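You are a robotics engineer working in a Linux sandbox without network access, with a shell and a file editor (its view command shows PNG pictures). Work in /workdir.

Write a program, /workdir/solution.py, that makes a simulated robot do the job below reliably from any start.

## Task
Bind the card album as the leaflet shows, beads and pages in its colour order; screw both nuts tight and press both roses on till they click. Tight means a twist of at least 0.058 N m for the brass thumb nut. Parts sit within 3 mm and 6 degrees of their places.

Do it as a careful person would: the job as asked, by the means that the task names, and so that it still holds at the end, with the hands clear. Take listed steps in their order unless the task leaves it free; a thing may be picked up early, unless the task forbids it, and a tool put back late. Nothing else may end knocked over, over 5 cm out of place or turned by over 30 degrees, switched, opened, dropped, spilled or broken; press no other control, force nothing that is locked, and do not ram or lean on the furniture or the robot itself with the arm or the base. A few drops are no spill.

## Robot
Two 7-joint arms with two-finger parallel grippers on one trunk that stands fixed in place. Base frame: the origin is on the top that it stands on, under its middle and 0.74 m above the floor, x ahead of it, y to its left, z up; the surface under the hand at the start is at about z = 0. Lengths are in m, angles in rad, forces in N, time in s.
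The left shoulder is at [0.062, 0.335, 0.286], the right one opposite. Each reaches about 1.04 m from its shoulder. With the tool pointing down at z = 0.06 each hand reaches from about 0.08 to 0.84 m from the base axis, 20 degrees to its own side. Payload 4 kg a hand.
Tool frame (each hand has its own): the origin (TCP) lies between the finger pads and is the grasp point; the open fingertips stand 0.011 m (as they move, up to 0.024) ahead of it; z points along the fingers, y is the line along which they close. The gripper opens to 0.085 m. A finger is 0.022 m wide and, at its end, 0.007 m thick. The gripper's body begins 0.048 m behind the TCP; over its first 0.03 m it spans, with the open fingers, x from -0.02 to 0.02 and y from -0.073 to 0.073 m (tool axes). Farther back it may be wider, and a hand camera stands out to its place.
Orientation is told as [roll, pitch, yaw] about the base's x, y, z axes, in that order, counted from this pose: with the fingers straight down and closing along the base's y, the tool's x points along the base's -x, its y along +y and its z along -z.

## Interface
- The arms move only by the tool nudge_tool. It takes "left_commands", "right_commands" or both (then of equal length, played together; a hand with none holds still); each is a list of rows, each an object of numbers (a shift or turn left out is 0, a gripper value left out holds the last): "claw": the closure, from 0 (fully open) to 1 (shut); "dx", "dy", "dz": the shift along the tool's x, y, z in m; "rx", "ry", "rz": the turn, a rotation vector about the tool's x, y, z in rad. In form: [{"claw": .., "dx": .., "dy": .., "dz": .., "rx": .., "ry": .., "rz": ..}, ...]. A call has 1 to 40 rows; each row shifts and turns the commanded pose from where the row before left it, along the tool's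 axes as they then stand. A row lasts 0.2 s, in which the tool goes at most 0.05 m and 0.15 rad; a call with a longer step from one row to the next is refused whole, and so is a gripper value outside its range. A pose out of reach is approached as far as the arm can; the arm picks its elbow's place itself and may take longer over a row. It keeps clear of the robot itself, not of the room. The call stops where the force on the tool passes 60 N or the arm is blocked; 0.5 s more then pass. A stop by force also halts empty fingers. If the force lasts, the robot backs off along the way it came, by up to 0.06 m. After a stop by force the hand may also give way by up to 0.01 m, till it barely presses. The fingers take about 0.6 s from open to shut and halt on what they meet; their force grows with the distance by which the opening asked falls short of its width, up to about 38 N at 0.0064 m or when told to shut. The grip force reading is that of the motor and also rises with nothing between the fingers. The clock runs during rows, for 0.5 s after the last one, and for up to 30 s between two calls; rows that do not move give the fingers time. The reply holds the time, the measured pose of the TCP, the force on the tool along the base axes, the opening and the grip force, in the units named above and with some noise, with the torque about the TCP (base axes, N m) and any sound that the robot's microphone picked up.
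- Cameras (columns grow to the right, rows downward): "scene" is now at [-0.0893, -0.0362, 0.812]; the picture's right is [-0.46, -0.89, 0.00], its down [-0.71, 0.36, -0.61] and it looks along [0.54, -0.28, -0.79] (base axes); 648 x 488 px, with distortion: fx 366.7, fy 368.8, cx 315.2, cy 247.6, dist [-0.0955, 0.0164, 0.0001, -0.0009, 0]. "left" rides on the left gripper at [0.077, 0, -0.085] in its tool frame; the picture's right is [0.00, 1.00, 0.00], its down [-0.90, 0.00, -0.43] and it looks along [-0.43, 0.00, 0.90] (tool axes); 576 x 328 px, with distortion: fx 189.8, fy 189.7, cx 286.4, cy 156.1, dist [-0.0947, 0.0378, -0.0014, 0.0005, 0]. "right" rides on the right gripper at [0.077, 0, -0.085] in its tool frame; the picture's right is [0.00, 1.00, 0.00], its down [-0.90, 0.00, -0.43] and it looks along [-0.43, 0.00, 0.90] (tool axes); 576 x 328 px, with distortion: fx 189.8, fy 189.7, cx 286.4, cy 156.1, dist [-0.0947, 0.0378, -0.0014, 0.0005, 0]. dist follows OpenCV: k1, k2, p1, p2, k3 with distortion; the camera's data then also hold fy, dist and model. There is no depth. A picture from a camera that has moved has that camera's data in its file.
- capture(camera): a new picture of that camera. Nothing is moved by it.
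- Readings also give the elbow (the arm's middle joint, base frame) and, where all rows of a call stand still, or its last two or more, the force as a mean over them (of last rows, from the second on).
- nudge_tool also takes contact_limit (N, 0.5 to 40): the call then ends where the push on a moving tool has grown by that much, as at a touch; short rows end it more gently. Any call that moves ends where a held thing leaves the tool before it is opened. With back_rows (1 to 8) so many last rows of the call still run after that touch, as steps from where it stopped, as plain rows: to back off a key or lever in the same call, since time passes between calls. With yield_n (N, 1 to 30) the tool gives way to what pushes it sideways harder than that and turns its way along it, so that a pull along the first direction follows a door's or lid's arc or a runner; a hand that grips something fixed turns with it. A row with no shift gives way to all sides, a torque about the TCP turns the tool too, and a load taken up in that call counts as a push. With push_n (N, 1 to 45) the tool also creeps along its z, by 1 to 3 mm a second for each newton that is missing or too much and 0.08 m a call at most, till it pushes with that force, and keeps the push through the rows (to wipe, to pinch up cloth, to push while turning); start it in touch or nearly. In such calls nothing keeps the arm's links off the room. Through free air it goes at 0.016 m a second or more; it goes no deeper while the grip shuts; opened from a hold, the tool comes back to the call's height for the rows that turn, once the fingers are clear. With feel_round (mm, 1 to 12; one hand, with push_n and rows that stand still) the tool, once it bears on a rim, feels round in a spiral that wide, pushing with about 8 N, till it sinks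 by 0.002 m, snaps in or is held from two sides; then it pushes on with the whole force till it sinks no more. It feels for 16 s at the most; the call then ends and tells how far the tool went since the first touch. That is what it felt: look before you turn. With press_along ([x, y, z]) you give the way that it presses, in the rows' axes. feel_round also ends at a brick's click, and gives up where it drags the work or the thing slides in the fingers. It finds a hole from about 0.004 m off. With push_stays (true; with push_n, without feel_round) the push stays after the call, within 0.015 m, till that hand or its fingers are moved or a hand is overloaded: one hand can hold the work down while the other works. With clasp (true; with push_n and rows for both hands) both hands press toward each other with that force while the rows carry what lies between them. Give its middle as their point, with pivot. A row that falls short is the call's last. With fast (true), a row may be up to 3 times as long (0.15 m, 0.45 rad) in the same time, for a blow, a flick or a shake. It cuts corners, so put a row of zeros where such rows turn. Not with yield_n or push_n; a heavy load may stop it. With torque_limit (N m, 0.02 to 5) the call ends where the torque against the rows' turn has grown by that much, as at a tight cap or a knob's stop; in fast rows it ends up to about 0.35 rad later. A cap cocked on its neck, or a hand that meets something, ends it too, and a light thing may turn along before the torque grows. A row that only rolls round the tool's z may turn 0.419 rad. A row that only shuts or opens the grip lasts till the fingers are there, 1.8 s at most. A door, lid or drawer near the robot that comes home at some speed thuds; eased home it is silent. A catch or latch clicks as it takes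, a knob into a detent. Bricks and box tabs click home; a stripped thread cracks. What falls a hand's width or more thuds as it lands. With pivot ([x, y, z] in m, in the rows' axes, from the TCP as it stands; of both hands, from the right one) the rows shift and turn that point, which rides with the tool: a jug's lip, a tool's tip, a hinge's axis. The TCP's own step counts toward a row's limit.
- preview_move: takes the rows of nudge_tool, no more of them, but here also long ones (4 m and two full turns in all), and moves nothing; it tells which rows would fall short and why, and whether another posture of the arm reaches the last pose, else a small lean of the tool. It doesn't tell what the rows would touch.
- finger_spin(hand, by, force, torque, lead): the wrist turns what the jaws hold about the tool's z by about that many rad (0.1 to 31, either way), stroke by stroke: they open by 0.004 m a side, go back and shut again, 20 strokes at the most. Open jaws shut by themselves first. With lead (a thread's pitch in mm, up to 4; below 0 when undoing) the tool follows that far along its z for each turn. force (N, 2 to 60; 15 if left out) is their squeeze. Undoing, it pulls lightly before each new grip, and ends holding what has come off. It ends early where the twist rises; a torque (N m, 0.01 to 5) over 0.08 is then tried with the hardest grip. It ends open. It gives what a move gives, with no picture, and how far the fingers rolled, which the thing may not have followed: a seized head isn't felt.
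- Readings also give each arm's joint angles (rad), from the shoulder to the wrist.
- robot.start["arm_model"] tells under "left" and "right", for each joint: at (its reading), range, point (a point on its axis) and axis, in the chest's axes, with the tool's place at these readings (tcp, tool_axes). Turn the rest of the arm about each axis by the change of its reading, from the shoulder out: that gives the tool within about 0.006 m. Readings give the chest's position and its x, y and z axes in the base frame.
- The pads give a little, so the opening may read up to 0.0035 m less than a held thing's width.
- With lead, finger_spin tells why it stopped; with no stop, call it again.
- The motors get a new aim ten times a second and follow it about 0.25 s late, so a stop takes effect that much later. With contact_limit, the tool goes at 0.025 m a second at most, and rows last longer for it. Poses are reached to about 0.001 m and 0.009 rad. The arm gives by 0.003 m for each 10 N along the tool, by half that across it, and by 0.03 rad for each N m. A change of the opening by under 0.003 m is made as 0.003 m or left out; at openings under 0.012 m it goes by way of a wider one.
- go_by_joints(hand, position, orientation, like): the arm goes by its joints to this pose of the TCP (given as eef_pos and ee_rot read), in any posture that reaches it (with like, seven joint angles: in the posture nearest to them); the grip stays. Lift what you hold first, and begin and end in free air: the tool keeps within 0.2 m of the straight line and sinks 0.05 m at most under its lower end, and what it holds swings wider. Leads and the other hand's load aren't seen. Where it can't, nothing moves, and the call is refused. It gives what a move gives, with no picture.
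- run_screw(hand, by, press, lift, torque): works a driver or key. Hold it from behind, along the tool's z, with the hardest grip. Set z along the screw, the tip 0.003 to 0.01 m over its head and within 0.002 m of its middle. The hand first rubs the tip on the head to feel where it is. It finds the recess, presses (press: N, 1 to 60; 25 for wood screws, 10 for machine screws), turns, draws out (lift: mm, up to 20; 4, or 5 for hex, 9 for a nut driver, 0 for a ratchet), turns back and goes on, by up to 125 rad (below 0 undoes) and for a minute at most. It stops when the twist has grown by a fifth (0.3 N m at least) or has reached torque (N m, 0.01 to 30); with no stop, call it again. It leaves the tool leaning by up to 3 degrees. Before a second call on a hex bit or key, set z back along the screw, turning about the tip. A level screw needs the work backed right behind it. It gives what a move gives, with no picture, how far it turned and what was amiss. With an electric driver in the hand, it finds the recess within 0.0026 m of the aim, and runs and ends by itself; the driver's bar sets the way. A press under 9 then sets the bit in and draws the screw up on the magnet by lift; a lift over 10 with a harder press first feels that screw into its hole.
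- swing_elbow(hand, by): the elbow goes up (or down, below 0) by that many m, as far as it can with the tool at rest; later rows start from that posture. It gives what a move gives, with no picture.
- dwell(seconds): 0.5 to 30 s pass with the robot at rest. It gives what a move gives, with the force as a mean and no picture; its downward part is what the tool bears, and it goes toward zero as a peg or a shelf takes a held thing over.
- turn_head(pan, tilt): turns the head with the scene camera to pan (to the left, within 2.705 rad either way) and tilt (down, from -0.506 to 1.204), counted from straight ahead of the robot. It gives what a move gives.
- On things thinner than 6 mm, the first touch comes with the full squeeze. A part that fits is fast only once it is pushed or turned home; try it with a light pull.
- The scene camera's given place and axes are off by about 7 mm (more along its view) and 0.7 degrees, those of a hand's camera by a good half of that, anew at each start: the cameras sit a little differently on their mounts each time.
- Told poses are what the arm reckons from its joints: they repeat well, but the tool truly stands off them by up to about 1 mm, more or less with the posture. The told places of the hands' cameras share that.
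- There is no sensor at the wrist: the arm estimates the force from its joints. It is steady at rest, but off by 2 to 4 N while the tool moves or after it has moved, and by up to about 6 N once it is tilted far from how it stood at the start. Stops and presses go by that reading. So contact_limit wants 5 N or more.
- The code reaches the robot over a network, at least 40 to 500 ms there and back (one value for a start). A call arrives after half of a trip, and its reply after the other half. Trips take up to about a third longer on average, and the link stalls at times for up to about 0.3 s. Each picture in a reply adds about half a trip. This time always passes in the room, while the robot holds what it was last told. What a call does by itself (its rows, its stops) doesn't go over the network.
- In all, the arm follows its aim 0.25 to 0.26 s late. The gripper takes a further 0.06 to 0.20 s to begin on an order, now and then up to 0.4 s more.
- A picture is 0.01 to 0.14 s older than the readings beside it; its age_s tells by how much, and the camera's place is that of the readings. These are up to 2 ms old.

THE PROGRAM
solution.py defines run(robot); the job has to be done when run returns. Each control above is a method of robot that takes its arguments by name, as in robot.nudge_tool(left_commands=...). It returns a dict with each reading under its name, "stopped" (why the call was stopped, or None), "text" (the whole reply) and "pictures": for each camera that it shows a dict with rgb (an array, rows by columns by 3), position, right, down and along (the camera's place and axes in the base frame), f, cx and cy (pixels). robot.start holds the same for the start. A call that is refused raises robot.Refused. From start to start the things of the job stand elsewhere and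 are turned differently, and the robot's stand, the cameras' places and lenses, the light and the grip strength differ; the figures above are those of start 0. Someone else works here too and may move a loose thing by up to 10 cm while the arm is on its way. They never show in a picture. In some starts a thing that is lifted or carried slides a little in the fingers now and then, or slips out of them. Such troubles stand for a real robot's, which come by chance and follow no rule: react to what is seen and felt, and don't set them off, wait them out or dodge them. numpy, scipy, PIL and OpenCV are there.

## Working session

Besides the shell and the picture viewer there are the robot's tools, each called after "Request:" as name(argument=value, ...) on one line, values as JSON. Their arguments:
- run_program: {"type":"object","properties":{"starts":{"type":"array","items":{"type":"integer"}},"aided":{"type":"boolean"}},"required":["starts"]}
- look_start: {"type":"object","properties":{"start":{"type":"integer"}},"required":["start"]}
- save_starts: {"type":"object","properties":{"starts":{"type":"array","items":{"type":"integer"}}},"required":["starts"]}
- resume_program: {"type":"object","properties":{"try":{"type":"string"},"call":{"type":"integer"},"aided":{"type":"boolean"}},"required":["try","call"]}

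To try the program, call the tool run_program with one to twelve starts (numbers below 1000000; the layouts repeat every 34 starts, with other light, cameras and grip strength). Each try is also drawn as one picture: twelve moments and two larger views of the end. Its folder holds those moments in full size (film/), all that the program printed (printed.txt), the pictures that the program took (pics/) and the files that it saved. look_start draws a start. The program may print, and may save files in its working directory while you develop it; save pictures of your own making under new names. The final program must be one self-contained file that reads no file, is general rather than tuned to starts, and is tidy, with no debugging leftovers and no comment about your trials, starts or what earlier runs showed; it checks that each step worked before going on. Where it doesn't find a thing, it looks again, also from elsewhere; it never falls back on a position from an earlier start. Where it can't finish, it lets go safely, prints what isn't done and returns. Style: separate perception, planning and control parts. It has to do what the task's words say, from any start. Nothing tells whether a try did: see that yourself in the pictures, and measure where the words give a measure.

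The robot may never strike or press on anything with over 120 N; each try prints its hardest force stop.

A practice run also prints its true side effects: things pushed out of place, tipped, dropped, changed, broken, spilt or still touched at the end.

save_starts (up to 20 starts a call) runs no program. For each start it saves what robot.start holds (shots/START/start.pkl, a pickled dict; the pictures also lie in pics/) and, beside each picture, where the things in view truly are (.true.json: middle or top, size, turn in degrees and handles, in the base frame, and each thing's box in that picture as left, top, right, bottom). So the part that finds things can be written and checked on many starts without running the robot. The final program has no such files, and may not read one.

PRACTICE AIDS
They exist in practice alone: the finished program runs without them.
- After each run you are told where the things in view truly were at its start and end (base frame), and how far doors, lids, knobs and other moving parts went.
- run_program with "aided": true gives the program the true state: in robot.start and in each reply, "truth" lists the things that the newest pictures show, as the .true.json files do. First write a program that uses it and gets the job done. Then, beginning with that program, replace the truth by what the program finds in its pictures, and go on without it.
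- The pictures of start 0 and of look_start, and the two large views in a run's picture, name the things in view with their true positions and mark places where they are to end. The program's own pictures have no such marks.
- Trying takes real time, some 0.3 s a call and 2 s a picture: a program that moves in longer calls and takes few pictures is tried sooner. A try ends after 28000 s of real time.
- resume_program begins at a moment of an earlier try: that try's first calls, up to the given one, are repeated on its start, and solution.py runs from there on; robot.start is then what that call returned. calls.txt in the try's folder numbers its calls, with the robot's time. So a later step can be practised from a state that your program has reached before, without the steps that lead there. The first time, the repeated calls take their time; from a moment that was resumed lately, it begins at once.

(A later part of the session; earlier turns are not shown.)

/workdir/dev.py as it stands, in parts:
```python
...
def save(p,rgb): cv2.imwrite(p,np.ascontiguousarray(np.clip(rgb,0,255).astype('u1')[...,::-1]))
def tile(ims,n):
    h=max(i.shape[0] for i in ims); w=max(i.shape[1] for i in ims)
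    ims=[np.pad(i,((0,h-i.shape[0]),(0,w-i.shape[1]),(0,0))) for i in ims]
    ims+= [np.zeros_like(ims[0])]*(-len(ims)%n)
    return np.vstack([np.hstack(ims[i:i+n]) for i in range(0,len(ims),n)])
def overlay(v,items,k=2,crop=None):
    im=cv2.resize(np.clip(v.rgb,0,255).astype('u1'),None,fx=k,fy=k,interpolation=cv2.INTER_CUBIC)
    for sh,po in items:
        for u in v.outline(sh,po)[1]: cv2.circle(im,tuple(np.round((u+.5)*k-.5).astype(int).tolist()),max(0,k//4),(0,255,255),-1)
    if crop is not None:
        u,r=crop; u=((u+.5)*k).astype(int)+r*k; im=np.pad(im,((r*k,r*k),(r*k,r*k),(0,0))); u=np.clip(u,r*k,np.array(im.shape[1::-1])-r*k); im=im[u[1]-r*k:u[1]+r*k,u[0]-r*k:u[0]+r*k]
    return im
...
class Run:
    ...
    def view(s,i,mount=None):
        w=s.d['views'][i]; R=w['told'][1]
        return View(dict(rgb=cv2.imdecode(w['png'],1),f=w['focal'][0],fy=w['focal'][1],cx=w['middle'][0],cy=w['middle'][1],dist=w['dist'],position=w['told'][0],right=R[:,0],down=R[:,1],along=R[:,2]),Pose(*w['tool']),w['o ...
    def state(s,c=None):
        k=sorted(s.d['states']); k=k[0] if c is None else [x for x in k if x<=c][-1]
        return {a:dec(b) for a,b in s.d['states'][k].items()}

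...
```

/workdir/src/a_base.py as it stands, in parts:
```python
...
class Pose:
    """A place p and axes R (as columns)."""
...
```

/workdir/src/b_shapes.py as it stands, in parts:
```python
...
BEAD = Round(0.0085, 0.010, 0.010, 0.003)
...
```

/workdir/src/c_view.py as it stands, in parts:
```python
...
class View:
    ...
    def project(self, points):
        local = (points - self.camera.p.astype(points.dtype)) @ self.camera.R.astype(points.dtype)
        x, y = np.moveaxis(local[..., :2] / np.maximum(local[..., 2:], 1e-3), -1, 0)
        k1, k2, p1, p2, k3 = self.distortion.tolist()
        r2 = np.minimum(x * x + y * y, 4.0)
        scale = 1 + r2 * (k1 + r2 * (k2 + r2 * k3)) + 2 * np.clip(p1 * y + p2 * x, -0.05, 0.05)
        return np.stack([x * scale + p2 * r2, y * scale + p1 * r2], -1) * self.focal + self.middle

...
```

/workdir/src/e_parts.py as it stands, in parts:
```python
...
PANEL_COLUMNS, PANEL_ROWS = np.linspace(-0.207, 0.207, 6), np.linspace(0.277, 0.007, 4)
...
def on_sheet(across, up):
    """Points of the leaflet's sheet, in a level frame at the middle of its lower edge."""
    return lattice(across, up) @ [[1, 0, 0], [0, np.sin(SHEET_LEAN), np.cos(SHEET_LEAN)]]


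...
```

Request:
run_program(starts=[311,317,319,320,324,325,327,328,332,333,334,335], aided=true)

```text
start 311: the program ran to its end; ended at 231 s after 104 calls; force stops 0; side effects: none; picture: runs/018_start311/film.png
truly, at the start (base frame, m): album back cover middle [0.56, -0.15, 0.044], turned 0.0 degrees; spacer bead middle [0.4, -0.069, 0.011], turned 173.0 degrees; spacer bead middle [0.707, -0.166, 0.011], turned -8.0 degrees; album page middle [0.863, -0.101, 0.012], turned -149.0 degrees; spacer bead middle [0.699, -0.23, 0.011], turned 83.0 degrees; spacer bead middle [0.46, -0.281, 0.011], turned -82.0 degrees; album page middle [0.299, -0.326, 0.012], turned -34.0 degrees; spacer bead middle [0.445, -0.107, 0.011], turned -13.0 degrees; spacer bead middle [0.651, -0.197, 0.011], turned 148.0 degrees; album page middle [0.285, -0.115, 0.012], turned 1.0 degrees; spacer bead middle [0.671, -0.313, 0.011], turned 153.0 degrees; spacer bead middle [0.688, -0.271, 0.011], turned -60.0 degrees; album page middle [0.835, -0.275, 0.012], turned -2.0 degrees; spacer bead middle [0.454, -0.223, 0.011], turned -160.0 degrees; spacer bead middle [0.411, -0.385, 0.009], turned 93.0 degrees; album front cover middle [0.56, -0.31, 0.013], turned 1.0 degrees
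truly, at the end (base frame, m): album back cover middle [0.56, -0.15, 0.044], turned 0.0 degrees; spacer bead middle [0.4, -0.069, 0.011], turned 173.0 degrees; spacer bead middle [0.655, -0.246, 0.011], turned -8.0 degrees; album page middle [0.739, -0.145, 0.012], turned -149.0 degrees; spacer bead middle [0.699, -0.23, 0.011], turned 83.0 degrees; spacer bead middle [0.46, -0.281, 0.011], turned -82.0 degrees; album page middle [0.299, -0.326, 0.012], turned -34.0 degrees; spacer bead middle [0.445, -0.107, 0.011], turned -13.0 degrees; spacer bead middle [0.651, -0.197, 0.011], turned 148.0 degrees; album page middle [0.285, -0.115, 0.012], turned 1.0 degrees; spacer bead middle [0.671, -0.313, 0.011], turned 153.0 degrees; spacer bead middle [0.688, -0.271, 0.011], turned -60.0 degrees; album page middle [0.426, -0.197, 0.012], turned -2.0 degrees; spacer bead middle [0.462, -0.33, 0.011], turned -160.0 degrees; spacer bead middle [0.415, -0.34, 0.011], turned 103.0 degrees; album front cover middle [0.56, -0.31, 0.013], turned 1.0 degrees

start 317: the program ran to its end; ended at 256 s after 136 calls; force stops 0; side effects: none; picture: runs/018_start317/film.png
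truly, at the start (base frame, m): album back cover middle [0.534, -0.17, 0.044], turned -92.0 degrees; spacer bead middle [0.438, -0.135, 0.011], turned -40.0 degrees; spacer bead middle [0.847, -0.359, 0.011], turned 99.0 degrees; album page middle [0.809, -0.085, 0.012], turned 4.0 degrees; spacer bead middle [0.735, -0.259, 0.011], turned 157.0 degrees; spacer bead middle [0.435, -0.386, 0.011], turned 68.0 degrees; album page middle [0.291, -0.341, 0.012], turned -95.0 degrees; spacer bead middle [0.472, -0.075, 0.011], turned 49.0 degrees; spacer bead middle [0.647, -0.389, 0.008], turned -7.0 degrees; album page middle [0.269, -0.129, 0.012], turned 3.0 degrees; spacer bead middle [0.416, -0.347, 0.011], turned -105.0 degrees; spacer bead middle [0.434, -0.288, 0.011], turned 162.0 degrees; album page middle [0.824, -0.271, 0.012], turned 0.0 degrees; spacer bead middle [0.334, -0.224, 0.011], turned 151.0 degrees; spacer bead middle [0.646, -0.287, 0.011], turned 122.0 degrees; album front cover middle [0.55, -0.315, 0.013], turned 3.0 degrees
truly, at the end (base frame, m): album back cover middle [0.534, -0.17, 0.044], turned -92.0 degrees; spacer bead middle [0.436, -0.195, 0.011], turned -50.0 degrees; album page middle [0.397, -0.102, 0.012], turned -87.0 degrees; spacer bead middle [0.735, -0.259, 0.011], turned 157.0 degrees; spacer bead middle [0.454, -0.351, 0.011], turned 79.0 degrees; album page middle [0.329, -0.308, 0.012], turned -15.0 degrees; spacer bead middle [0.472, -0.075, 0.011], turned 49.0 degrees; spacer bead middle [0.704, -0.301, 0.011], turned -17.0 degrees; album page middle [0.269, -0.129, 0.012], turned 3.0 degrees; spacer bead middle [0.416, -0.347, 0.011], turned -105.0 degrees; spacer bead middle [0.434, -0.288, 0.011], turned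 162.0 degrees; album page middle [0.678, -0.192, 0.012], turned 9.0 degrees; spacer bead middle [0.334, -0.224, 0.011], turned 151.0 degrees; spacer bead middle [0.646, -0.287, 0.011], turned 122.0 degrees; album front cover middle [0.55, -0.315, 0.013], turned 3.0 degrees; brass thumb nut middle [0.669, -0.102, 0.013], turned -171.0 degrees

start 319: the program ran to its end; ended at 196 s after 102 calls; force stops 0; side effects: none; picture: runs/018_start319/film.png
truly, at the start (base frame, m): album back cover middle [0.56, -0.15, 0.044], turned 0.0 degrees; spacer bead middle [0.441, -0.026, 0.011], turned -58.0 degrees; spacer bead middle [0.452, -0.279, 0.011], turned 109.0 degrees; album page middle [0.9, -0.068, 0.012], turned 97.0 degrees; spacer bead middle [0.734, -0.359, 0.011], turned -88.0 degrees; spacer bead middle [0.376, -0.233, 0.011], turned 24.0 degrees; album page middle [0.21, -0.296, 0.012], turned 41.0 degrees; spacer bead middle [0.674, -0.05, 0.011], turned -76.0 degrees; spacer bead middle [0.795, -0.376, 0.011], turned -36.0 degrees; album page middle [0.285, -0.115, 0.012], turned 1.0 degrees; spacer bead middle [0.44, -0.16, 0.011], turned 0.0 degrees; spacer bead middle [0.408, -0.276, 0.011], turned 1.0 degrees; album page middle [0.847, -0.252, 0.012], turned -1.0 degrees; spacer bead middle [0.39, -0.16, 0.011], turned 0.0 degrees; spacer bead middle [0.341, -0.218, 0.011], turned 14.0 degrees; album front cover middle [0.56, -0.31, 0.013], turned 1.0 degrees
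truly, at the end (base frame, m): album back cover middle [0.56, -0.15, 0.044], turned 0.0 degrees; spacer bead middle [0.441, -0.026, 0.011], turned -58.0 degrees; spacer bead middle [0.452, -0.279, 0.011], turned 109.0 degrees; album page middle [0.741, -0.1, 0.012], turned 167.0 degrees; spacer bead middle [0.734, -0.359, 0.011], turned -88.0 degrees; spacer bead middle [0.376, -0.233, 0.011], turned 24.0 degrees; album page middle [0.331, -0.318, 0.012], turned -39.0 degrees; spacer bead middle [0.674, -0.05, 0.011], turned -76.0 degrees; spacer bead middle [0.739, -0.32, 0.011], turned -36.0 degrees; album page middle [0.285, -0.115, 0.012], turned 1.0 degrees; spacer bead middle [0.44, -0.16, 0.011], turned 0.0 degrees; spacer bead middle [0.408, -0.276, 0.011], turned 1.0 degrees; album page middle [0.702, -0.247, 0.012], turned -1.0 degrees; spacer bead middle [0.39, -0.16, 0.011], turned 0.0 degrees; spacer bead middle [0.341, -0.218, 0.011], turned 14.0 degrees; album front cover middle [0.56, -0.31, 0.013], turned 1.0 degrees

start 320: the program ran to its end; ended at 196 s after 104 calls; force stops 0; side effects: none; picture: runs/018_start320/film.png
truly, at the start (base frame, m): album back cover middle [0.559, -0.15, 0.044], turned -1.0 degrees; spacer bead middle [0.636, -0.059, 0.011], turned 85.0 degrees; spacer bead middle [0.677, -0.305, 0.011], turned -114.0 degrees; album page middle [0.867, -0.077, 0.012], turned -4.0 degrees; spacer bead middle [0.465, -0.265, 0.011], turned -127.0 degrees; spacer bead middle [0.434, -0.33, 0.011], turned -77.0 degrees; album page middle [0.214, -0.321, 0.012], turned 142.0 degrees; spacer bead middle [0.408, -0.022, 0.011], turned 19.0 degrees; spacer bead middle [0.733, -0.285, 0.011], turned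 -153.0 degrees; album page middle [0.285, -0.109, 0.012], turned 0.0 degrees; spacer bead middle [0.725, -0.328, 0.011], turned -44.0 degrees; spacer bead middle [0.407, -0.251, 0.011], turned 132.0 degrees; album page middle [0.864, -0.293, 0.012], turned -64.0 degrees; spacer bead middle [0.463, -0.207, 0.011], turned 34.0 degrees; spacer bead middle [0.392, -0.356, 0.011], turned -54.0 degrees; album front cover middle [0.556, -0.309, 0.013], turned 0.0 degrees
truly, at the end (base frame, m): album back cover middle [0.559, -0.15, 0.044], turned -1.0 degrees; spacer bead middle [0.636, -0.059, 0.011], turned 85.0 degrees; spacer bead middle [0.677, -0.305, 0.011], turned -114.0 degrees; album page middle [0.428, -0.11, 0.012], turned -94.0 degrees; spacer bead middle [0.465, -0.265, 0.011], turned -127.0 degrees; spacer bead middle [0.434, -0.33, 0.011], turned -77.0 degrees; album page middle [0.371, -0.263, 0.012], turned 103.0 degrees; spacer bead middle [0.408, -0.022, 0.011], turned 19.0 degrees; spacer bead middle [0.733, -0.285, 0.011], turned -153.0 degrees; album page middle [0.285, -0.109, 0.012], turned 0.0 degrees; spacer bead middle [0.725, -0.328, 0.011], turned -44.0 degrees; spacer bead middle [0.68, -0.068, 0.011], turned 131.0 degrees; album page middle [0.708, -0.167, 0.012], turned -84.0 degrees; spacer bead middle [0.463, -0.207, 0.011], turned 34.0 degrees; spacer bead middle [0.392, -0.356, 0.011], turned -54.0 degrees; album front cover middle [0.556, -0.309, 0.013], turned 0.0 degrees

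start 324: the program ran to its end; ended at 424 s after 191 calls; force stops 0; side effects: none; picture: runs/018_start324/film.png
truly, at the start (base frame, m): album back cover middle [0.56, -0.15, 0.044], turned 0.0 degrees; spacer bead middle [0.385, -0.009, 0.008], turned 2.0 degrees; spacer bead middle [0.454, -0.225, 0.011], turned 131.0 degrees; album page middle [0.835, -0.115, 0.012], turned 2.0 degrees; spacer bead middle [0.461, -0.178, 0.011], turned -135.0 degrees; spacer bead middle [0.361, -0.244, 0.011], turned 80.0 degrees; album page middle [0.269, -0.257, 0.012], turned -95.0 degrees; spacer bead middle [0.706, -0.035, 0.011], turned 50.0 degrees; spacer bead middle [0.654, -0.224, 0.011], turned 49.0 degrees; album page middle [0.285, -0.115, 0.012], turned 1.0 degrees; spacer bead middle [0.639, -0.314, 0.011], turned -34.0 degrees; spacer bead middle [0.731, -0.343, 0.011], turned -89.0 degrees; album page middle [0.869, -0.297, 0.012], turned -22.0 degrees; spacer bead middle [0.388, -0.205, 0.011], turned 97.0 degrees; spacer bead middle [0.296, -0.359, 0.011], turned -18.0 degrees; album front cover middle [0.527, -0.329, 0.013], turned 162.0 degrees
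truly, at the end (base frame, m): album back cover middle [0.56, -0.15, 0.044], turned 0.0 degrees; spacer bead middle [0.534, -0.057, 0.011], turned 13.0 degrees; spacer bead middle [0.454, -0.225, 0.011], turned 131.0 degrees; album page middle [0.708, -0.155, 0.012], turned 82.0 degrees; spacer bead middle [0.461, -0.178, 0.011], turned -135.0 degrees; spacer bead middle [0.361, -0.244, 0.011], turned 80.0 degrees; album page middle [0.429, -0.091, 0.012], turned -95.0 degrees; spacer bead middle [0.678, -0.056, 0.011], turned 50.0 degrees; spacer bead middle [0.654, -0.224, 0.011], turned 49.0 degrees; album page middle [0.285, -0.115, 0.012], turned 1.0 degrees; spacer bead middle [0.639, -0.314, 0.011], turned -34.0 degrees; spacer bead middle [0.63, -0.357, 0.011], turned -88.0 degrees; album page middle [0.869, -0.297, 0.012], turned -22.0 degrees; spacer bead middle [0.388, -0.205, 0.011], turned 97.0 degrees; spacer bead middle [0.367, -0.295, 0.011], turned -18.0 degrees; album front cover middle [0.527, -0.329, 0.013], turned 162.0 degrees
              ^^^^^^^^^^^^^^^^^^^^^^^^^^^^^^^^^^^^
RuntimeError: dev time limit

start 325: the program ran to its end; ended at 357 s after 172 calls; force stops 0; side effects: none; picture: runs/018_start325/film.png
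truly, at the start (base frame, m): album back cover middle [0.56, -0.15, 0.044], turned 0.0 degrees; spacer bead middle [0.409, -0.105, 0.011], turned 103.0 degrees; spacer bead middle [0.84, -0.367, 0.011], turned -18.0 degrees; album page middle [0.835, -0.116, 0.012], turned 2.0 degrees; spacer bead middle [0.761, -0.334, 0.011], turned -70.0 degrees; spacer bead middle [0.373, -0.18, 0.011], turned 71.0 degrees; album page middle [0.277, -0.296, 0.012], turned 0.0 degrees; spacer bead middle [0.532, -0.03, 0.011], turned -153.0 degrees; spacer bead middle [0.684, -0.207, 0.011], turned -129.0 degrees; album page middle [0.285, -0.115, 0.012], turned 1.0 degrees; spacer bead middle [0.432, -0.187, 0.011], turned 57.0 degrees; spacer bead middle [0.891, -0.031, 0.011], turned -78.0 degrees; album page middle [0.854, -0.281, 0.012], turned 180.0 degrees; spacer bead middle [0.414, -0.345, 0.011], turned -74.0 degrees; spacer bead middle [0.7, -0.305, 0.011], turned -73.0 degrees; album front cover middle [0.559, -0.333, 0.013], turned 25.0 degrees
truly, at the end (base frame, m): album back cover middle [0.56, -0.15, 0.044], turned 0.0 degrees; spacer bead middle [0.403, -0.222, 0.011], turned 104.0 degrees; album page middle [0.427, -0.103, 0.012], turned 1.0 degrees; spacer bead middle [0.373, -0.18, 0.011], turned 71.0 degrees; album page middle [0.319, -0.282, 0.012], turned 0.0 degrees; spacer bead middle [0.532, -0.03, 0.011], turned -153.0 degrees; spacer bead middle [0.684, -0.207, 0.011], turned -129.0 degrees; album page middle [0.285, -0.115, 0.012], turned 1.0 degrees; spacer bead middle [0.432, -0.187, 0.011], turned 57.0 degrees; spacer bead middle [0.703, -0.115, 0.011], turned -68.0 degrees; album page middle [0.764, -0.211, 0.012], turned 179.0 degrees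; spacer bead middle [0.414, -0.345, 0.011], turned -74.0 degrees; spacer bead middle [0.7, -0.305, 0.011], turned -73.0 degrees; album front cover middle [0.559, -0.333, 0.013], turned 25.0 degrees; brass thumb nut middle [0.591, -0.024, 0.013], turned -151.0 degrees; brass thumb nut middle [0.66, -0.141, 0.013], turned 105.0 degrees

start 327: the program ran to its end; ended at 276 s after 122 calls; force stops 0; side effects: none; picture: runs/018_start327/film.png
truly, at the start (base frame, m): album back cover middle [0.56, -0.15, 0.044], turned 0.0 degrees; spacer bead middle [0.668, -0.056, 0.011], turned -36.0 degrees; spacer bead middle [0.662, -0.263, 0.011], turned 129.0 degrees; album page middle [0.843, -0.082, 0.012], turned 78.0 degrees; spacer bead middle [0.753, -0.364, 0.011], turned 138.0 degrees; spacer bead middle [0.418, -0.205, 0.011], turned -69.0 degrees; album page middle [0.204, -0.295, 0.012], turned 71.0 degrees; spacer bead middle [0.606, -0.032, 0.011], turned -59.0 degrees; spacer bead middle [0.697, -0.183, 0.011], turned -14.0 degrees; album page middle [0.281, -0.08, 0.012], turned 173.0 degrees; spacer bead middle [0.382, -0.377, 0.011], turned -162.0 degrees; spacer bead middle [0.73, -0.319, 0.011], turned 162.0 degrees; album page middle [0.896, -0.253, 0.012], turned -104.0 degrees; spacer bead middle [0.26, -0.18, 0.011], turned -61.0 degrees; spacer bead middle [0.665, -0.187, 0.011], turned 179.0 degrees; album front cover middle [0.542, -0.332, 0.013], turned -7.0 degrees
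truly, at the end (base frame, m): album back cover middle [0.56, -0.15, 0.044], turned 0.0 degrees; spacer bead middle [0.668, -0.056, 0.011], turned -36.0 degrees; spacer bead middle [0.662, -0.263, 0.011], turned 129.0 degrees; album page middle [0.753, -0.25, 0.012], turned 157.0 degrees; spacer bead middle [0.753, -0.364, 0.011], turned 138.0 degrees; spacer bead middle [0.418, -0.205, 0.011], turned -69.0 degrees; album page middle [0.409, -0.116, 0.012], turned 81.0 degrees; spacer bead middle [0.606, -0.032, 0.011], turned -59.0 degrees; spacer bead middle [0.697, -0.183, 0.011], turned -14.0 degrees; album page middle [0.281, -0.08, 0.012], turned 173.0 degrees; spacer bead middle [0.403, -0.342, 0.011], turned -160.0 degrees; spacer bead middle [0.73, -0.319, 0.011], turned 162.0 degrees; album page middle [0.341, -0.292, 0.012], turned -24.0 degrees; spacer bead middle [0.331, -0.186, 0.011], turned -62.0 degrees; spacer bead middle [0.665, -0.187, 0.011], turned 179.0 degrees; album front cover middle [0.542, -0.332, 0.013], turned -7.0 degrees

start 328: the program ran to its end; ended at 277 s after 142 calls; force stops 0; side effects: none; picture: runs/018_start328/film.png
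truly, at the start (base frame, m): album back cover middle [0.525, -0.146, 0.044], turned 66.0 degrees; spacer bead middle [0.681, -0.049, 0.011], turned -131.0 degrees; spacer bead middle [0.741, -0.328, 0.011], turned -149.0 degrees; album page middle [0.887, -0.119, 0.012], turned 115.0 degrees; spacer bead middle [0.678, -0.161, 0.011], turned -1.0 degrees; spacer bead middle [0.318, -0.23, 0.011], turned -151.0 degrees; album page middle [0.205, -0.281, 0.012], turned 14.0 degrees; spacer bead middle [0.449, -0.038, 0.011], turned -175.0 degrees; spacer bead middle [0.743, -0.23, 0.011], turned -6.0 degrees; album page middle [0.289, -0.11, 0.012], turned 0.0 degrees; spacer bead middle [0.396, -0.376, 0.011], turned -146.0 degrees; spacer bead middle [0.668, -0.371, 0.011], turned -68.0 degrees; album page middle [0.836, -0.278, 0.012], turned -3.0 degrees; spacer bead middle [0.595, -0.319, 0.011], turned 23.0 degrees; spacer bead middle [0.677, -0.2, 0.011], turned -18.0 degrees; album front cover middle [0.51, -0.334, 0.013], turned 90.0 degrees
truly, at the end (base frame, m): album back cover middle [0.525, -0.146, 0.044], turned 66.0 degrees; spacer bead middle [0.6, -0.066, 0.011], turned -140.0 degrees; spacer bead middle [0.741, -0.328, 0.011], turned -149.0 degrees; album page middle [0.719, -0.082, 0.012], turned 175.0 degrees; spacer bead middle [0.678, -0.161, 0.011], turned -1.0 degrees; spacer bead middle [0.318, -0.23, 0.011], turned -151.0 degrees; album page middle [0.642, -0.253, 0.012], turned 135.0 degrees; spacer bead middle [0.449, -0.038, 0.011], turned -175.0 degrees; spacer bead middle [0.743, -0.23, 0.011], turned -6.0 degrees; album page middle [0.289, -0.11, 0.012], turned 0.0 degrees; spacer bead middle [0.402, -0.338, 0.011], turned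 -155.0 degrees; spacer bead middle [0.668, -0.371, 0.011], turned -68.0 degrees; album page middle [0.395, -0.221, 0.012], turned 117.0 degrees; spacer bead middle [0.595, -0.319, 0.011], turned 23.0 degrees; spacer bead middle [0.717, -0.187, 0.011], turned -8.0 degrees; album front cover middle [0.51, -0.334, 0.013], turned 90.0 degrees

start 332: the program ran to its end; ended at 320 s after 160 calls; force stops 0; side effects: none; picture: runs/018_start332/film.png
truly, at the start (base frame, m): album back cover middle [0.557, -0.148, 0.044], turned 2.0 degrees; spacer bead middle [0.324, -0.025, 0.011], turned -163.0 degrees; spacer bead middle [0.718, -0.371, 0.011], turned -65.0 degrees; album page middle [0.891, -0.075, 0.012], turned -152.0 degrees; spacer bead middle [0.781, -0.351, 0.011], turned 97.0 degrees; spacer bead middle [0.389, -0.223, 0.011], turned 2.0 degrees; album page middle [0.255, -0.298, 0.012], turned -31.0 degrees; spacer bead middle [0.372, -0.024, 0.011], turned 4.0 degrees; spacer bead middle [0.673, -0.239, 0.011], turned 90.0 degrees; album page middle [0.281, -0.121, 0.012], turned 3.0 degrees; spacer bead middle [0.711, -0.208, 0.011], turned -169.0 degrees; spacer bead middle [0.676, -0.374, 0.011], turned 153.0 degrees; album page middle [0.901, -0.275, 0.012], turned -61.0 degrees; spacer bead middle [0.388, -0.163, 0.011], turned 2.0 degrees; spacer bead middle [0.377, -0.353, 0.011], turned 106.0 degrees; album front cover middle [0.562, -0.308, 0.013], turned 3.0 degrees
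truly, at the end (base frame, m): album back cover middle [0.557, -0.148, 0.044], turned 2.0 degrees; spacer bead middle [0.374, -0.106, 0.011], turned -157.0 degrees; spacer bead middle [0.464, -0.296, 0.011], turned -55.0 degrees; album page middle [0.767, -0.283, 0.012], turned -152.0 degrees; spacer bead middle [0.693, -0.336, 0.011], turned 97.0 degrees; spacer bead middle [0.389, -0.223, 0.011], turned 2.0 degrees; album page middle [0.33, -0.278, 0.012], turned -31.0 degrees; spacer bead middle [0.373, -0.057, 0.011], turned 4.0 degrees; spacer bead middle [0.673, -0.239, 0.011], turned 90.0 degrees; album page middle [0.281, -0.121, 0.012], turned 3.0 degrees; spacer bead middle [0.711, -0.208, 0.011], turned -169.0 degrees; spacer bead middle [0.657, -0.313, 0.011], turned 161.0 degrees; album page middle [0.694, -0.121, 0.012], turned -81.0 degrees; spacer bead middle [0.388, -0.163, 0.011], turned 2.0 degrees; spacer bead middle [0.377, -0.353, 0.011], turned 106.0 degrees; album front cover middle [0.562, -0.308, 0.013], turned 3.0 degrees

start 333: the program ran to its end; ended at 234 s after 128 calls; force stops 0; side effects: none; picture: runs/018_start333/film.png
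truly, at the start (base frame, m): album back cover middle [0.572, -0.155, 0.044], turned 0.0 degrees; spacer bead middle [0.464, -0.055, 0.011], turned 32.0 degrees; spacer bead middle [0.717, -0.257, 0.011], turned -31.0 degrees; album page middle [0.893, -0.11, 0.012], turned 31.0 degrees; spacer bead middle [0.48, -0.288, 0.011], turned -73.0 degrees; album page middle [0.277, -0.342, 0.012], turned 93.0 degrees; spacer bead middle [0.335, -0.026, 0.011], turned -86.0 degrees; spacer bead middle [0.672, -0.274, 0.011], turned -105.0 degrees; album page middle [0.309, -0.161, 0.012], turned 26.0 degrees; spacer bead middle [0.68, -0.235, 0.011], turned 162.0 degrees; spacer bead middle [0.668, -0.323, 0.011], turned 126.0 degrees; album page middle [0.847, -0.28, 0.012], turned -2.0 degrees; spacer bead middle [0.413, -0.346, 0.011], turned -115.0 degrees; spacer bead middle [0.66, -0.375, 0.011], turned -100.0 degrees; album front cover middle [0.572, -0.315, 0.013], turned 1.0 degrees; brass thumb nut middle [0.644, -0.059, 0.013], turned 56.0 degrees
truly, at the end (base frame, m): album back cover middle [0.572, -0.155, 0.044], turned 0.0 degrees; spacer bead middle [0.524, -0.06, 0.011], turned 32.0 degrees; spacer bead middle [0.717, -0.257, 0.011], turned -31.0 degrees; album page middle [0.43, -0.079, 0.012], turned 11.0 degrees; spacer bead middle [0.739, -0.197, 0.011], turned 85.0 degrees; spacer bead middle [0.48, -0.288, 0.011], turned -73.0 degrees; album page middle [0.343, -0.293, 0.012], turned 34.0 degrees; spacer bead middle [0.308, -0.059, 0.011], turned -86.0 degrees; spacer bead middle [0.672, -0.274, 0.011], turned -105.0 degrees; album page middle [0.309, -0.161, 0.012], turned 26.0 degrees; spacer bead middle [0.68, -0.235, 0.011], turned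 162.0 degrees; spacer bead middle [0.668, -0.323, 0.011], turned 126.0 degrees; album page middle [0.743, -0.354, 0.012], turned 78.0 degrees; spacer bead middle [0.413, -0.346, 0.011], turned -115.0 degrees; spacer bead middle [0.66, -0.375, 0.011], turned -100.0 degrees; album front cover middle [0.572, -0.315, 0.013], turned 1.0 degrees

start 334: the program ran to its end; ended at 302 s after 139 calls; force stops 0; side effects: none; picture: runs/018_start334/film.png
truly, at the start (base frame, m): album back cover middle [0.532, -0.149, 0.044], turned -76.0 degrees; spacer bead middle [0.68, -0.027, 0.011], turned 161.0 degrees; spacer bead middle [0.679, -0.163, 0.011], turned -79.0 degrees; album page middle [0.876, -0.063, 0.012], turned -17.0 degrees; spacer bead middle [0.436, -0.206, 0.011], turned -11.0 degrees; spacer bead middle [0.678, -0.323, 0.011], turned 70.0 degrees; album page middle [0.242, -0.34, 0.012], turned 100.0 degrees; spacer bead middle [0.531, -0.03, 0.011], turned 60.0 degrees; spacer bead middle [0.721, -0.237, 0.011], turned -169.0 degrees; album page middle [0.275, -0.116, 0.012], turned 1.0 degrees; spacer bead middle [0.677, -0.221, 0.011], turned -54.0 degrees; spacer bead middle [0.355, -0.36, 0.011], turned -92.0 degrees; album page middle [0.866, -0.299, 0.012], turned -21.0 degrees; spacer bead middle [0.463, -0.379, 0.011], turned -26.0 degrees; spacer bead middle [0.451, -0.249, 0.011], turned 12.0 degrees; album front cover middle [0.577, -0.319, 0.013], turned 15.0 degrees
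truly, at the end (base frame, m): album back cover middle [0.532, -0.149, 0.044], turned -76.0 degrees; spacer bead middle [0.68, -0.027, 0.011], turned 161.0 degrees; spacer bead middle [0.442, -0.162, 0.011], turned -79.0 degrees; album page middle [0.697, -0.108, 0.012], turned -77.0 degrees; spacer bead middle [0.436, -0.206, 0.011], turned -11.0 degrees; spacer bead middle [0.634, -0.213, 0.011], turned 79.0 degrees; album page middle [0.729, -0.323, 0.012], turned 180.0 degrees; spacer bead middle [0.531, -0.03, 0.011], turned 60.0 degrees; spacer bead middle [0.721, -0.237, 0.011], turned -169.0 degrees; album page middle [0.275, -0.116, 0.012], turned 1.0 degrees; spacer bead middle [0.677, -0.221, 0.011], turned -54.0 degrees; spacer bead middle [0.355, -0.36, 0.011], turned -92.0 degrees; album page middle [0.37, -0.264, 0.012], turned -70.0 degrees; spacer bead middle [0.465, -0.343, 0.011], turned -25.0 degrees; spacer bead middle [0.451, -0.249, 0.011], turned 12.0 degrees; album front cover middle [0.577, -0.319, 0.013], turned 15.0 degrees

start 335: the program ran to its end; ended at 226 s after 111 calls; force stops 0; side effects: none; picture: runs/018_start335/film.png
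truly, at the start (base frame, m): album back cover middle [0.581, -0.153, 0.044], turned -90.0 degrees; spacer bead middle [0.462, -0.125, 0.011], turned -93.0 degrees; spacer bead middle [0.71, -0.207, 0.011], turned -178.0 degrees; album page middle [0.865, -0.087, 0.012], turned 67.0 degrees; spacer bead middle [0.741, -0.169, 0.011], turned -148.0 degrees; spacer bead middle [0.353, -0.264, 0.011], turned -163.0 degrees; album page middle [0.207, -0.284, 0.012], turned 41.0 degrees; spacer bead middle [0.481, -0.065, 0.011], turned -153.0 degrees; spacer bead middle [0.739, -0.347, 0.011], turned -168.0 degrees; album page middle [0.285, -0.115, 0.012], turned 1.0 degrees; spacer bead middle [0.377, -0.202, 0.011], turned 44.0 degrees; spacer bead middle [0.667, -0.266, 0.011], turned 2.0 degrees; album page middle [0.835, -0.275, 0.012], turned -2.0 degrees; spacer bead middle [0.396, -0.256, 0.011], turned -160.0 degrees; spacer bead middle [0.466, -0.195, 0.011], turned -118.0 degrees; album front cover middle [0.56, -0.31, 0.013], turned 1.0 degrees
truly, at the end (base frame, m): album back cover middle [0.581, -0.153, 0.044], turned -90.0 degrees; spacer bead middle [0.462, -0.125, 0.011], turned -93.0 degrees; spacer bead middle [0.71, -0.207, 0.011], turned -178.0 degrees; album page middle [0.749, -0.331, 0.012], turned 87.0 degrees; spacer bead middle [0.74, -0.247, 0.011], turned -139.0 degrees; spacer bead middle [0.353, -0.264, 0.011], turned -163.0 degrees; album page middle [0.33, -0.336, 0.012], turned -9.0 degrees; spacer bead middle [0.481, -0.065, 0.011], turned -153.0 degrees; spacer bead middle [0.463, -0.27, 0.011], turned -166.0 degrees; album page middle [0.285, -0.115, 0.012], turned 1.0 degrees; spacer bead middle [0.377, -0.202, 0.011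], turned 44.0 degrees; spacer bead middle [0.667, -0.266, 0.011], turned 2.0 degrees; album page middle [0.709, -0.101, 0.012], turned 98.0 degrees; spacer bead middle [0.396, -0.256, 0.011], turned -160.0 degrees; spacer bead middle [0.466, -0.195, 0.011], turned -118.0 degrees; album front cover middle [0.56, -0.31, 0.013], turned 1.0 degrees
```

```bash
cd /workdir; for d in runs/018_*; do echo == $d; grep -E 'COUNT|HARD|READY|GONE|FAILED|lost|stop|fell|refused|search|cpu|Error' $d/notes.txt | cut -c1-170 | awk '/HARD/{h=$0; next} /READY/{print h, " => ", $4,$5,$6,$7; h=""; next} {if(h!=""){print h; h=""} print}'; done
```

```text
== runs/018_start311
c22 p8 t44 COUNT [('nut', 2), ('pink bead', 6), ('rose', 2), ('white bead', 4)] 5 [np.float64(0.0), np.float64(0.2617993877991494), np.float64(-0.2617993877991494), np.fl
c22 p8 t44 HARD rose [ 0.7339 -0.3827  0.008 ] 0.004
c31 p10 t64   stop: nudge_tool stopped in row 4 (right hand): the force on the tool changed by as muc [0.7273, -0.3469, 0.035] [-0.4, -0.6, 1.4]
  =>  READY rose 1 
c36 p11 t78 HARD pink bead [ 0.4119 -0.3818  0.005 ] 0.003
c45 p13 t100   stop: nudge_tool stopped in row 4 (right hand): the force on the tool changed by as muc [0.4144, -0.3385, 0.0334] [-0.4, 0.1, 0.6]
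  =>  READY pink bead 1
c49 p14 t106 HARD purple page [ 0.835  -0.2751  0.0072] -0.075
c61 p17 t133   stop: nudge_tool stopped in row 4 (right hand): the force on the tool changed by as muc [0.4628, -0.3299, 0.0321] [0.8, 0.1, 1.2]
c73 p19 t165   stop: nudge_tool stopped in row 4 (right hand): the force on the tool changed by as muc [0.4594, -0.1859, 0.0376] [2.7, -2.4, 2.4]
  =>  READY purple page 2
c77 p20 t170 HARD green page [ 0.8632 -0.1007  0.0073] -0.047  =>  READY green page 2
c104 p26 t231 end; cpu 18.455
== runs/018_start317
c22 p8 t51 COUNT [('nut', 2), ('pink bead', 6), ('rose', 2), ('white bead', 4)] 5 [np.float64(0.0), np.float64(0.2617993877991494), np.float64(-0.2617993877991494), np.fl
c22 p8 t51 HARD pink bead [ 0.8465 -0.3589  0.011 ] -0.016
c31 p10 t67   stop: nudge_tool stopped in row 4 (right hand): the force on the tool changed by as muc [0.7293, -0.3412, 0.0355] [1.1, 1.4, 2.2]
  =>  READY pink bead 1
c35 p11 t72 HARD white bead [ 0.4324 -0.3869  0.011 ] -0.002
c44 p13 t88   stop: nudge_tool stopped in row 4 (right hand): the force on the tool changed by as muc [0.4523, -0.3513, 0.0321] [0.7, 0.7, 3.3]
  =>  READY white bead 1
c48 p14 t95 HARD rose [ 0.7199 -0.3881  0.008 ] 0.009  =>  READY rose 1 
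c61 p17 t114 HARD pink bead [ 0.6466 -0.3868  0.005 ] 0.005  =>  READY pink bead 1
c74 p20 t134 HARD purple page [ 0.8236 -0.2715  0.0071] -0.075  =>  READY purple page 1
c87 p23 t160 HARD green page [ 0.8081 -0.0846  0.0071] -0.069
c107 p29 t196 GONE
c107 p29 t196 HARD blue page [ 0.2897 -0.3409  0.0073] -0.052  =>  READY blue page 1
c120 p32 t220 HARD green page [ 0.824  -0.1104  0.0071] -0.070
c129 p34 t241   stop: nudge_tool stopped in row 4 (right hand): the force on the tool changed by as muc [0.4082, -0.1354, 0.0379] [-0.2, -1.1, 4.0]
  =>  READY green page 1
c136 p35 t256 end; cpu 22.169
== runs/018_start319
c22 p8 t45 COUNT [('nut', 2), ('pink bead', 6), ('rose', 2), ('white bead', 4)] 5 [np.float64(0.0), np.float64(0.2617993877991494), np.float64(-0.2617993877991494), np.fl
c22 p8 t45 HARD pink bead [ 0.7925 -0.3749  0.011 ] -0.005  =>  READY pink bead 1
c35 p11 t63 HARD rose [ 0.684  -0.3814  0.008 ] 0.001
c44 p13 t80   stop: nudge_tool stopped in row 4 (right hand): the force on the tool changed by as muc [0.6891, -0.3431, 0.0363] [1.1, 0.7, 1.6]
  =>  READY rose 1 
c48 p14 t89 HARD purple page [ 0.8445 -0.2525  0.0065] -0.062  =>  READY purple page 1
c61 p17 t106 HARD blue page [ 0.2077 -0.2973  0.0083] 0.000
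c70 p19 t123   stop: nudge_tool stopped in row 4 (right hand): the force on the tool changed by as muc [0.3656, -0.3298, 0.0384] [0.2, -0.1, 0.1]
  =>  READY blue page 1
c74 p20 t129 HARD green page [ 0.8975 -0.0695  0.007 ] -0.009  =>  READY green page 2
c102 p26 t196 end; cpu 18.481
== runs/018_start320
c22 p8 t45 COUNT [('nut', 2), ('pink bead', 6), ('rose', 2), ('white bead', 4)] 5 [np.float64(0.0), np.float64(0.2617993877991494), np.float64(-0.2617993877991494), np.fl
c22 p8 t45 HARD rose [ 0.4498 -0.382   0.008 ] 0.005
c31 p10 t61   stop: nudge_tool stopped in row 4 (right hand): the force on the tool changed by as muc [0.3986, -0.3002, 0.0313] [-0.6, -0.4, 1.4]
  =>  READY rose 1 
c35 p11 t67 HARD purple page [ 0.8649 -0.2931  0.0073] -0.041
c44 p13 t82   stop: nudge_tool stopped in row 4 (right hand): the force on the tool changed by as muc [0.7219, -0.2013, 0.0383] [1.7, -1.4, 0.0]
  =>  READY purple page 1
c48 p14 t87 HARD green page [ 0.867  -0.077   0.0072] -0.044  =>  READY green page 1
c65 p17 t120 HARD blue page [ 0.2136 -0.3209  0.0073] -0.008  =>  READY blue page 2
c104 p25 t195 end; cpu 17.117
== runs/018_start324
c22 p8 t56 COUNT [('nut', 1), ('pink bead', 6), ('rose', 3), ('white bead', 4)] 5 [np.float64(0.0), np.float64(0.2617993877991494), np.float64(-0.2617993877991494), np.fl
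c22 p8 t56 HARD rose [ 0.3668 -0.3866  0.008 ] 0.007  =>  READY rose 1 
c35 p11 t88 HARD pink bead [ 0.383  -0.0112  0.005 ] 0.010
c44 p13 t110   stop: nudge_tool stopped in row 4 (right hand): the force on the tool changed by as muc [0.3885, -0.0669, 0.0334] [1.3, -0.8, 1.2]
  =>  READY pink bead 1
c48 p14 t122 HARD nut [ 0.7359 -0.146   0.0125] -0.125
c57 p16 t138   stop: nudge_tool stopped in row 4 (right hand): the force on the tool changed by as muc [0.7165, -0.1511, 0.034] [-0.2, 0.4, 0.3]
  =>  READY nut 1 
c61 p17 t142 HARD pink bead [ 0.2963 -0.3585  0.011 ] -0.022  =>  READY pink bead 1
c74 p20 t165 HARD pink bead [ 0.7071 -0.0342  0.011 ] -0.013
c83 p22 t181   stop: nudge_tool stopped in row 4 (right hand): the force on the tool changed by as muc [0.6811, -0.0551, 0.0348] [0.8, -0.2, 2.1]
  =>  READY pink bead 1
c87 p23 t186 HARD pink bead [0.7835 0.0371 0.005 ] 0.058
c97 p28 t205 FAILED pink bead
c97 p28 t205 HARD green page [ 0.8361 -0.1145  0.0076] -0.075
c109 p31 t233   stop: nudge_tool stopped in row 4 (right hand): the force on the tool changed by as muc [0.6544, -0.271, 0.032] [0.4, -0.3, 0.3]
  =>  READY green page 2
c126 p34 t280 HARD rose [0.7872 0.0709 0.008 ] 0.092
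c128 p35 t288 GONE
c128 p35 t288 HARD blue page [ 0.2688 -0.2568  0.0065] -0.059
c139 p38 t311   stop: nudge_tool stopped in row 4 (right hand): the force on the tool changed by as muc [0.4147, -0.2464, 0.0316] [0.0, -0.4, -0.2]
c150 p40 t336   stop: nudge_tool stopped in row 4 (right hand): the force on the tool changed by as muc [0.5348, -0.0557, 0.0323] [0.7, -0.4, 0.0]
  =>  READY blue page 2
c165 p43 t362 HARD purple page [ 0.8702 -0.2971  0.0075] -0.040
    if _T[0] > LIMIT[0] + LIMIT[1]: raise RuntimeError('dev time limit')
RuntimeError: dev time limit
c191 p48 t424 end; cpu 31.996
== runs/018_start325
c22 p8 t49 COUNT [('nut', 2), ('pink bead', 6), ('rose', 2), ('white bead', 4)] 5 [np.float64(0.0), np.float64(0.2617993877991494), np.float64(-0.2617993877991494), np.fl
c22 p8 t49 HARD pink bead [ 0.8404 -0.3667  0.011 ] -0.014  =>  READY pink bead 1
c39 p11 t92 HARD white bead [ 0.8919 -0.0315  0.011 ] -0.009  =>  READY white bead 1
c54 p14 t120 HARD rose [ 0.435  -0.3876  0.008 ] 0.008
c63 p16 t140   stop: nudge_tool stopped in row 4 (right hand): the force on the tool changed by as muc [0.4395, -0.3041, 0.0322] [-0.3, -0.1, 0.5]
  =>  READY rose 1 
c70 p17 t156 HARD white bead [ 0.7617 -0.3326  0.011 ] -0.047  =>  READY white bead 1
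c85 p20 t177 HARD rose [0.791  0.0707 0.008 ] 0.093
c87 p21 t187 GONE
c87 p21 t187 HARD nut [ 0.5915 -0.0236  0.0125] -0.002  =>  READY nut 0 
c92 p22 t200 HARD pink bead [0.7784 0.0322 0.005 ] 0.054
c102 p27 t215 FAILED pink bead
c102 p27 t215 HARD green page [ 0.836  -0.1155  0.0072] -0.074
c114 p30 t240   stop: nudge_tool stopped in row 4 (right hand): the force on the tool changed by as muc [0.4027, -0.2213, 0.0325] [1.7, 0.4, 1.0]
  =>  READY green page 2
c130 p33 t277 HARD purple page [ 0.8548 -0.2808  0.0075] -0.055  =>  READY purple page 2
c157 p39 t331 HARD blue page [ 0.2773 -0.2959  0.0072] -0.067  =>  READY blue page 1
c172 p42 t357 end; cpu 28.906
== runs/018_start327
c22 p8 t53 COUNT [('nut', 2), ('pink bead', 6), ('rose', 2), ('white bead', 4)] 5 [np.float64(0.0), np.float64(0.2617993877991494), np.float64(-0.2617993877991494), np.fl
c22 p8 t53 HARD pink bead [ 0.2608 -0.1806  0.011 ] -0.050
c31 p10 t67   stop: nudge_tool stopped in row 4 (right hand): the force on the tool changed by as muc [0.3305, -0.1855, 0.0346] [-0.2, 1.2, 0.6]
  =>  READY pink bead 1
c35 p11 t71 HARD rose [ 0.68   -0.3856  0.008 ] 0.007  =>  READY rose 1 
c48 p14 t105 HARD white bead [ 0.3832 -0.3767  0.011 ] -0.002
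c57 p16 t118   stop: nudge_tool stopped in row 4 (right hand): the force on the tool changed by as muc [0.4041, -0.3417, 0.0327] [-2.0, 0.6, -0.6]
  =>  READY white bead 1
c61 p17 t123 HARD blue page [ 0.2055 -0.2956  0.0073] 0.005  =>  READY blue page 1
c75 p20 t150 HARD green page [ 0.8443 -0.0824  0.0074] -0.061  =>  READY green page 1
c93 p23 t198 HARD purple page [ 0.8976 -0.2535  0.0074] -0.013  =>  READY purple page 2
c122 p29 t275 end; cpu 20.789
== runs/018_start328
c22 p8 t44 COUNT [('nut', 2), ('pink bead', 6), ('rose', 2), ('white bead', 4)] 5 [np.float64(0.0), np.float64(0.2617993877991494), np.float64(-0.2617993877991494), np.fl
c22 p8 t44 HARD white bead [ 0.3943 -0.3747  0.011 ] -0.001
c31 p10 t58   stop: nudge_tool stopped in row 4 (right hand): the force on the tool changed by as muc [0.4022, -0.3383, 0.0321] [0.2, 0.5, 0.3]
  =>  READY white bead 1
c35 p11 t62 HARD nut [ 0.7411 -0.0405  0.0125] -0.019  =>  READY nut 1 
c48 p14 t81 HARD purple page [ 0.8354 -0.2773  0.0066] -0.074
c57 p16 t101   stop: nudge_tool stopped in row 4 (right hand): the force on the tool changed by as muc [0.3699, -0.194, 0.0392] [0.1, -0.3, 0.9]
  =>  READY purple page 1
c61 p17 t106 HARD blue page [ 0.2039 -0.2803  0.0072] 0.006  =>  READY blue page 2
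c103 p25 t186 HARD green page [ 0.8869 -0.118   0.0071] -0.025
c126 p30 t240   stop: nudge_tool stopped in row 4 (right hand): the force on the tool changed by as muc [0.4413, -0.0868, 0.0328] [-0.9, -0.3, 1.4]
  =>  READY green page 2
c142 p33 t277 end; cpu 22.759
== runs/018_start332
c22 p8 t57 COUNT [('nut', 2), ('pink bead', 6), ('rose', 2), ('white bead', 4)] 5 [np.float64(0.0), np.float64(0.2617993877991494), np.float64(-0.2617993877991494), np.fl
c22 p8 t57 HARD pink bead [ 0.3705 -0.0244  0.011 ] -0.001  =>  READY pink bead 1
c35 p11 t77 HARD white bead [ 0.7813 -0.3509  0.011 ] -0.020  =>  READY white bead 1
c48 p14 t100 HARD pink bead [ 0.3245 -0.025   0.005 ] 0.000  =>  READY pink bead 1
c61 p17 t122 HARD pink bead [ 0.7178 -0.37    0.011 ] -0.003
c68 p20 t134 GONE
c68 p20 t134 HARD pink bead [ 0.7807 -0.3262  0.011 ] -0.045  =>  READY pink bead 1
c81 p23 t156 HARD white bead [ 0.6756 -0.374   0.011 ] -0.000  =>  READY white bead 1
c94 p26 t176 HARD purple page [ 0.9011 -0.275   0.0072] -0.009
c103 p28 t194   stop: nudge_tool stopped in row 4 (right hand): the force on the tool changed by as muc [0.7092, -0.1542, 0.0382] [0.6, 1.8, 1.2]
  =>  READY purple page 1
c107 p29 t200 HARD blue page [ 0.2547 -0.2979  0.0076] -0.044  =>  READY blue page 1
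c120 p32 t222 HARD green page [ 0.8911 -0.0751  0.0073] -0.013
c131 p35 t243   stop: nudge_tool stopped in row 4 (right hand): the force on the tool changed by as muc [0.4624, -0.248, 0.0318] [-0.4, 0.4, 1.8]
c144 p37 t279   stop: nudge_tool stopped in row 4 (right hand): the force on the tool changed by as muc [0.4631, -0.2963, 0.0327] [-0.3, 0.3, 2.6]
  =>  READY green page 2
c160 p40 t319 end; cpu 24.776
== runs/018_start333
c22 p8 t49 COUNT [('nut', 2), ('pink bead', 6), ('rose', 2), ('white bead', 4)] 5 [np.float64(0.0), np.float64(0.2617993877991494), np.float64(-0.2617993877991494), np.fl
c22 p8 t49 HARD pink bead [ 0.335  -0.0263  0.011 ] -0.000  =>  READY pink bead 1
c35 p11 t65 HARD nut [ 0.7798 -0.0378  0.0125] -0.010  =>  READY nut 1 
c48 p14 t84 HARD pink bead [0.8221 0.0551 0.005 ] 0.083
c58 p19 t100 FAILED pink bead
c58 p19 t100 HARD purple page [ 0.8479 -0.2822  0.0074] -0.074  =>  READY purple page 1
c73 p22 t137 HARD green page [ 0.8942 -0.1117  0.0073] -0.029  =>  READY green page 2
c102 p28 t196 HARD blue page [ 0.2766 -0.3433  0.0072] -0.041
c113 p31 t211   stop: nudge_tool stopped in row 4 (right hand): the force on the tool changed by as muc [0.4267, -0.2402, 0.0325] [0.7, 0.1, -0.4]
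  =>  READY blue page 2
c128 p34 t234 end; cpu 21.262
== runs/018_start334
c22 p8 t53 COUNT [('nut', 2), ('pink bead', 6), ('rose', 2), ('white bead', 4)] 5 [np.float64(0.0), np.float64(0.2617993877991494), np.float64(-0.2617993877991494), np.fl
c22 p8 t53 HARD pink bead [ 0.4631 -0.3781  0.011 ] -0.002  =>  READY pink bead 1
c35 p11 t73 HARD purple page [ 0.8664 -0.2988  0.0074] -0.032
c44 p13 t94   stop: nudge_tool stopped in row 4 (right hand): the force on the tool changed by as muc [0.3924, -0.2927, 0.0388] [-1.3, 1.3, 0.8]
  =>  READY purple page 1
c48 p14 t100 HARD blue page [ 0.243  -0.3401  0.0073] -0.039
c70 p19 t147   stop: nudge_tool stopped in row 4 (right hand): the force on the tool changed by as muc [0.6339, -0.2136, 0.0328] [2.3, 0.7, -1.0]
  =>  READY blue page 2
c88 p22 t189 HARD green page [ 0.8765 -0.0632  0.0072] -0.024
c99 p25 t213   stop: nudge_tool stopped in row 4 (right hand): the force on the tool changed by as muc [0.4907, -0.0562, 0.0335] [1.2, -0.7, 0.3]
c110 p27 t242   stop: nudge_tool stopped in row 4 (right hand): the force on the tool changed by as muc [0.4301, -0.0797, 0.0319] [1.3, 0.3, -0.8]
  =>  READY green page 2
c139 p32 t301 end; cpu 19.447
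== runs/018_start335
c22 p8 t47 COUNT [('nut', 2), ('pink bead', 6), ('rose', 2), ('white bead', 4)] 5 [np.float64(0.0), np.float64(0.2617993877991494), np.float64(-0.2617993877991494), np.fl
c22 p8 t47 HARD rose [ 0.869  -0.3642  0.014 ] -0.016
c31 p10 t63   stop: nudge_tool stopped in row 4 (right hand): the force on the tool changed by as muc [0.7284, -0.2941, 0.0347] [0.6, -1.2, 0.0]
  =>  READY rose 1 
c35 p11 t69 HARD purple page [ 0.8352 -0.2754  0.0072] -0.074
c46 p14 t88   stop: nudge_tool stopped in row 4 (right hand): the force on the tool changed by as muc [0.7401, -0.2475, 0.0328] [-0.7, -2.2, 1.5]
  =>  READY purple page 2
c61 p17 t117 HARD blue page [ 0.2074 -0.2832  0.0071] 0.003
c70 p19 t138   stop: nudge_tool stopped in row 4 (right hand): the force on the tool changed by as muc [0.3671, -0.3306, 0.0378] [-0.9, -2.7, 0.9]
  =>  READY blue page 1
c74 p20 t148 HARD green page [ 0.8654 -0.0871  0.0072] -0.044
c96 p25 t195   stop: nudge_tool stopped in row 4 (right hand): the force on the tool changed by as muc [0.4636, -0.2693, 0.0324] [-2.4, -2.6, 2.9]
  =>  READY green page 2
c111 p28 t225 end; cpu 18.173
```

```bash
cd /workdir && cat > t9.py <<'E'
from dev import *
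ims=[]
for n,p,pt in (('018_start324',24,[0.7835,0.0371,0.005]),('018_start325',23,[0.7784,0.0322,0.005]),('018_start333',15,[0.8221,0.0551,0.005]),('018_start324',35,[0.7872,0.0709,0.008])):
    r=Run(n); v=r.view(p); st=r.state(30); sc=st['scene']; print(sc.leaflet.p,np.degrees(sc.leaflet.yaw),sc.table.mat.p,sc.table.mat_half)
    im=overlay(v,[(BEAD,Pose(np.array(pt)))],1)
    for q in sc.leaflet(np.vstack([on_sheet(PANEL_COLUMNS,np.linspace(0,.27,30))])): 
        u=v.project(q[None])[0]; cv2.circle(im,tuple(np.round(u).astype(int).tolist()),1,(255,0,0),-1)
    ims.append(im)
save('o.png',tile(ims,2))
E
python t9.py
```

```text
[0.562 0.013 0.   ] 0.2864788975654119 [ 0.56   -0.2005  0.    ] [0.3505 0.1795]
[0.5602 0.0119 0.    ] 0.11436738633494307 [ 0.5602 -0.2003  0.    ] [0.3498 0.1792]
[0.6039 0.0189 0.    ] 3.2090327815271267 [ 0.5719 -0.2062  0.    ] [0.3505 0.1792]
[0.562 0.013 0.   ] 0.2864788975654119 [ 0.56   -0.2005  0.    ] [0.3505 0.1795]
```

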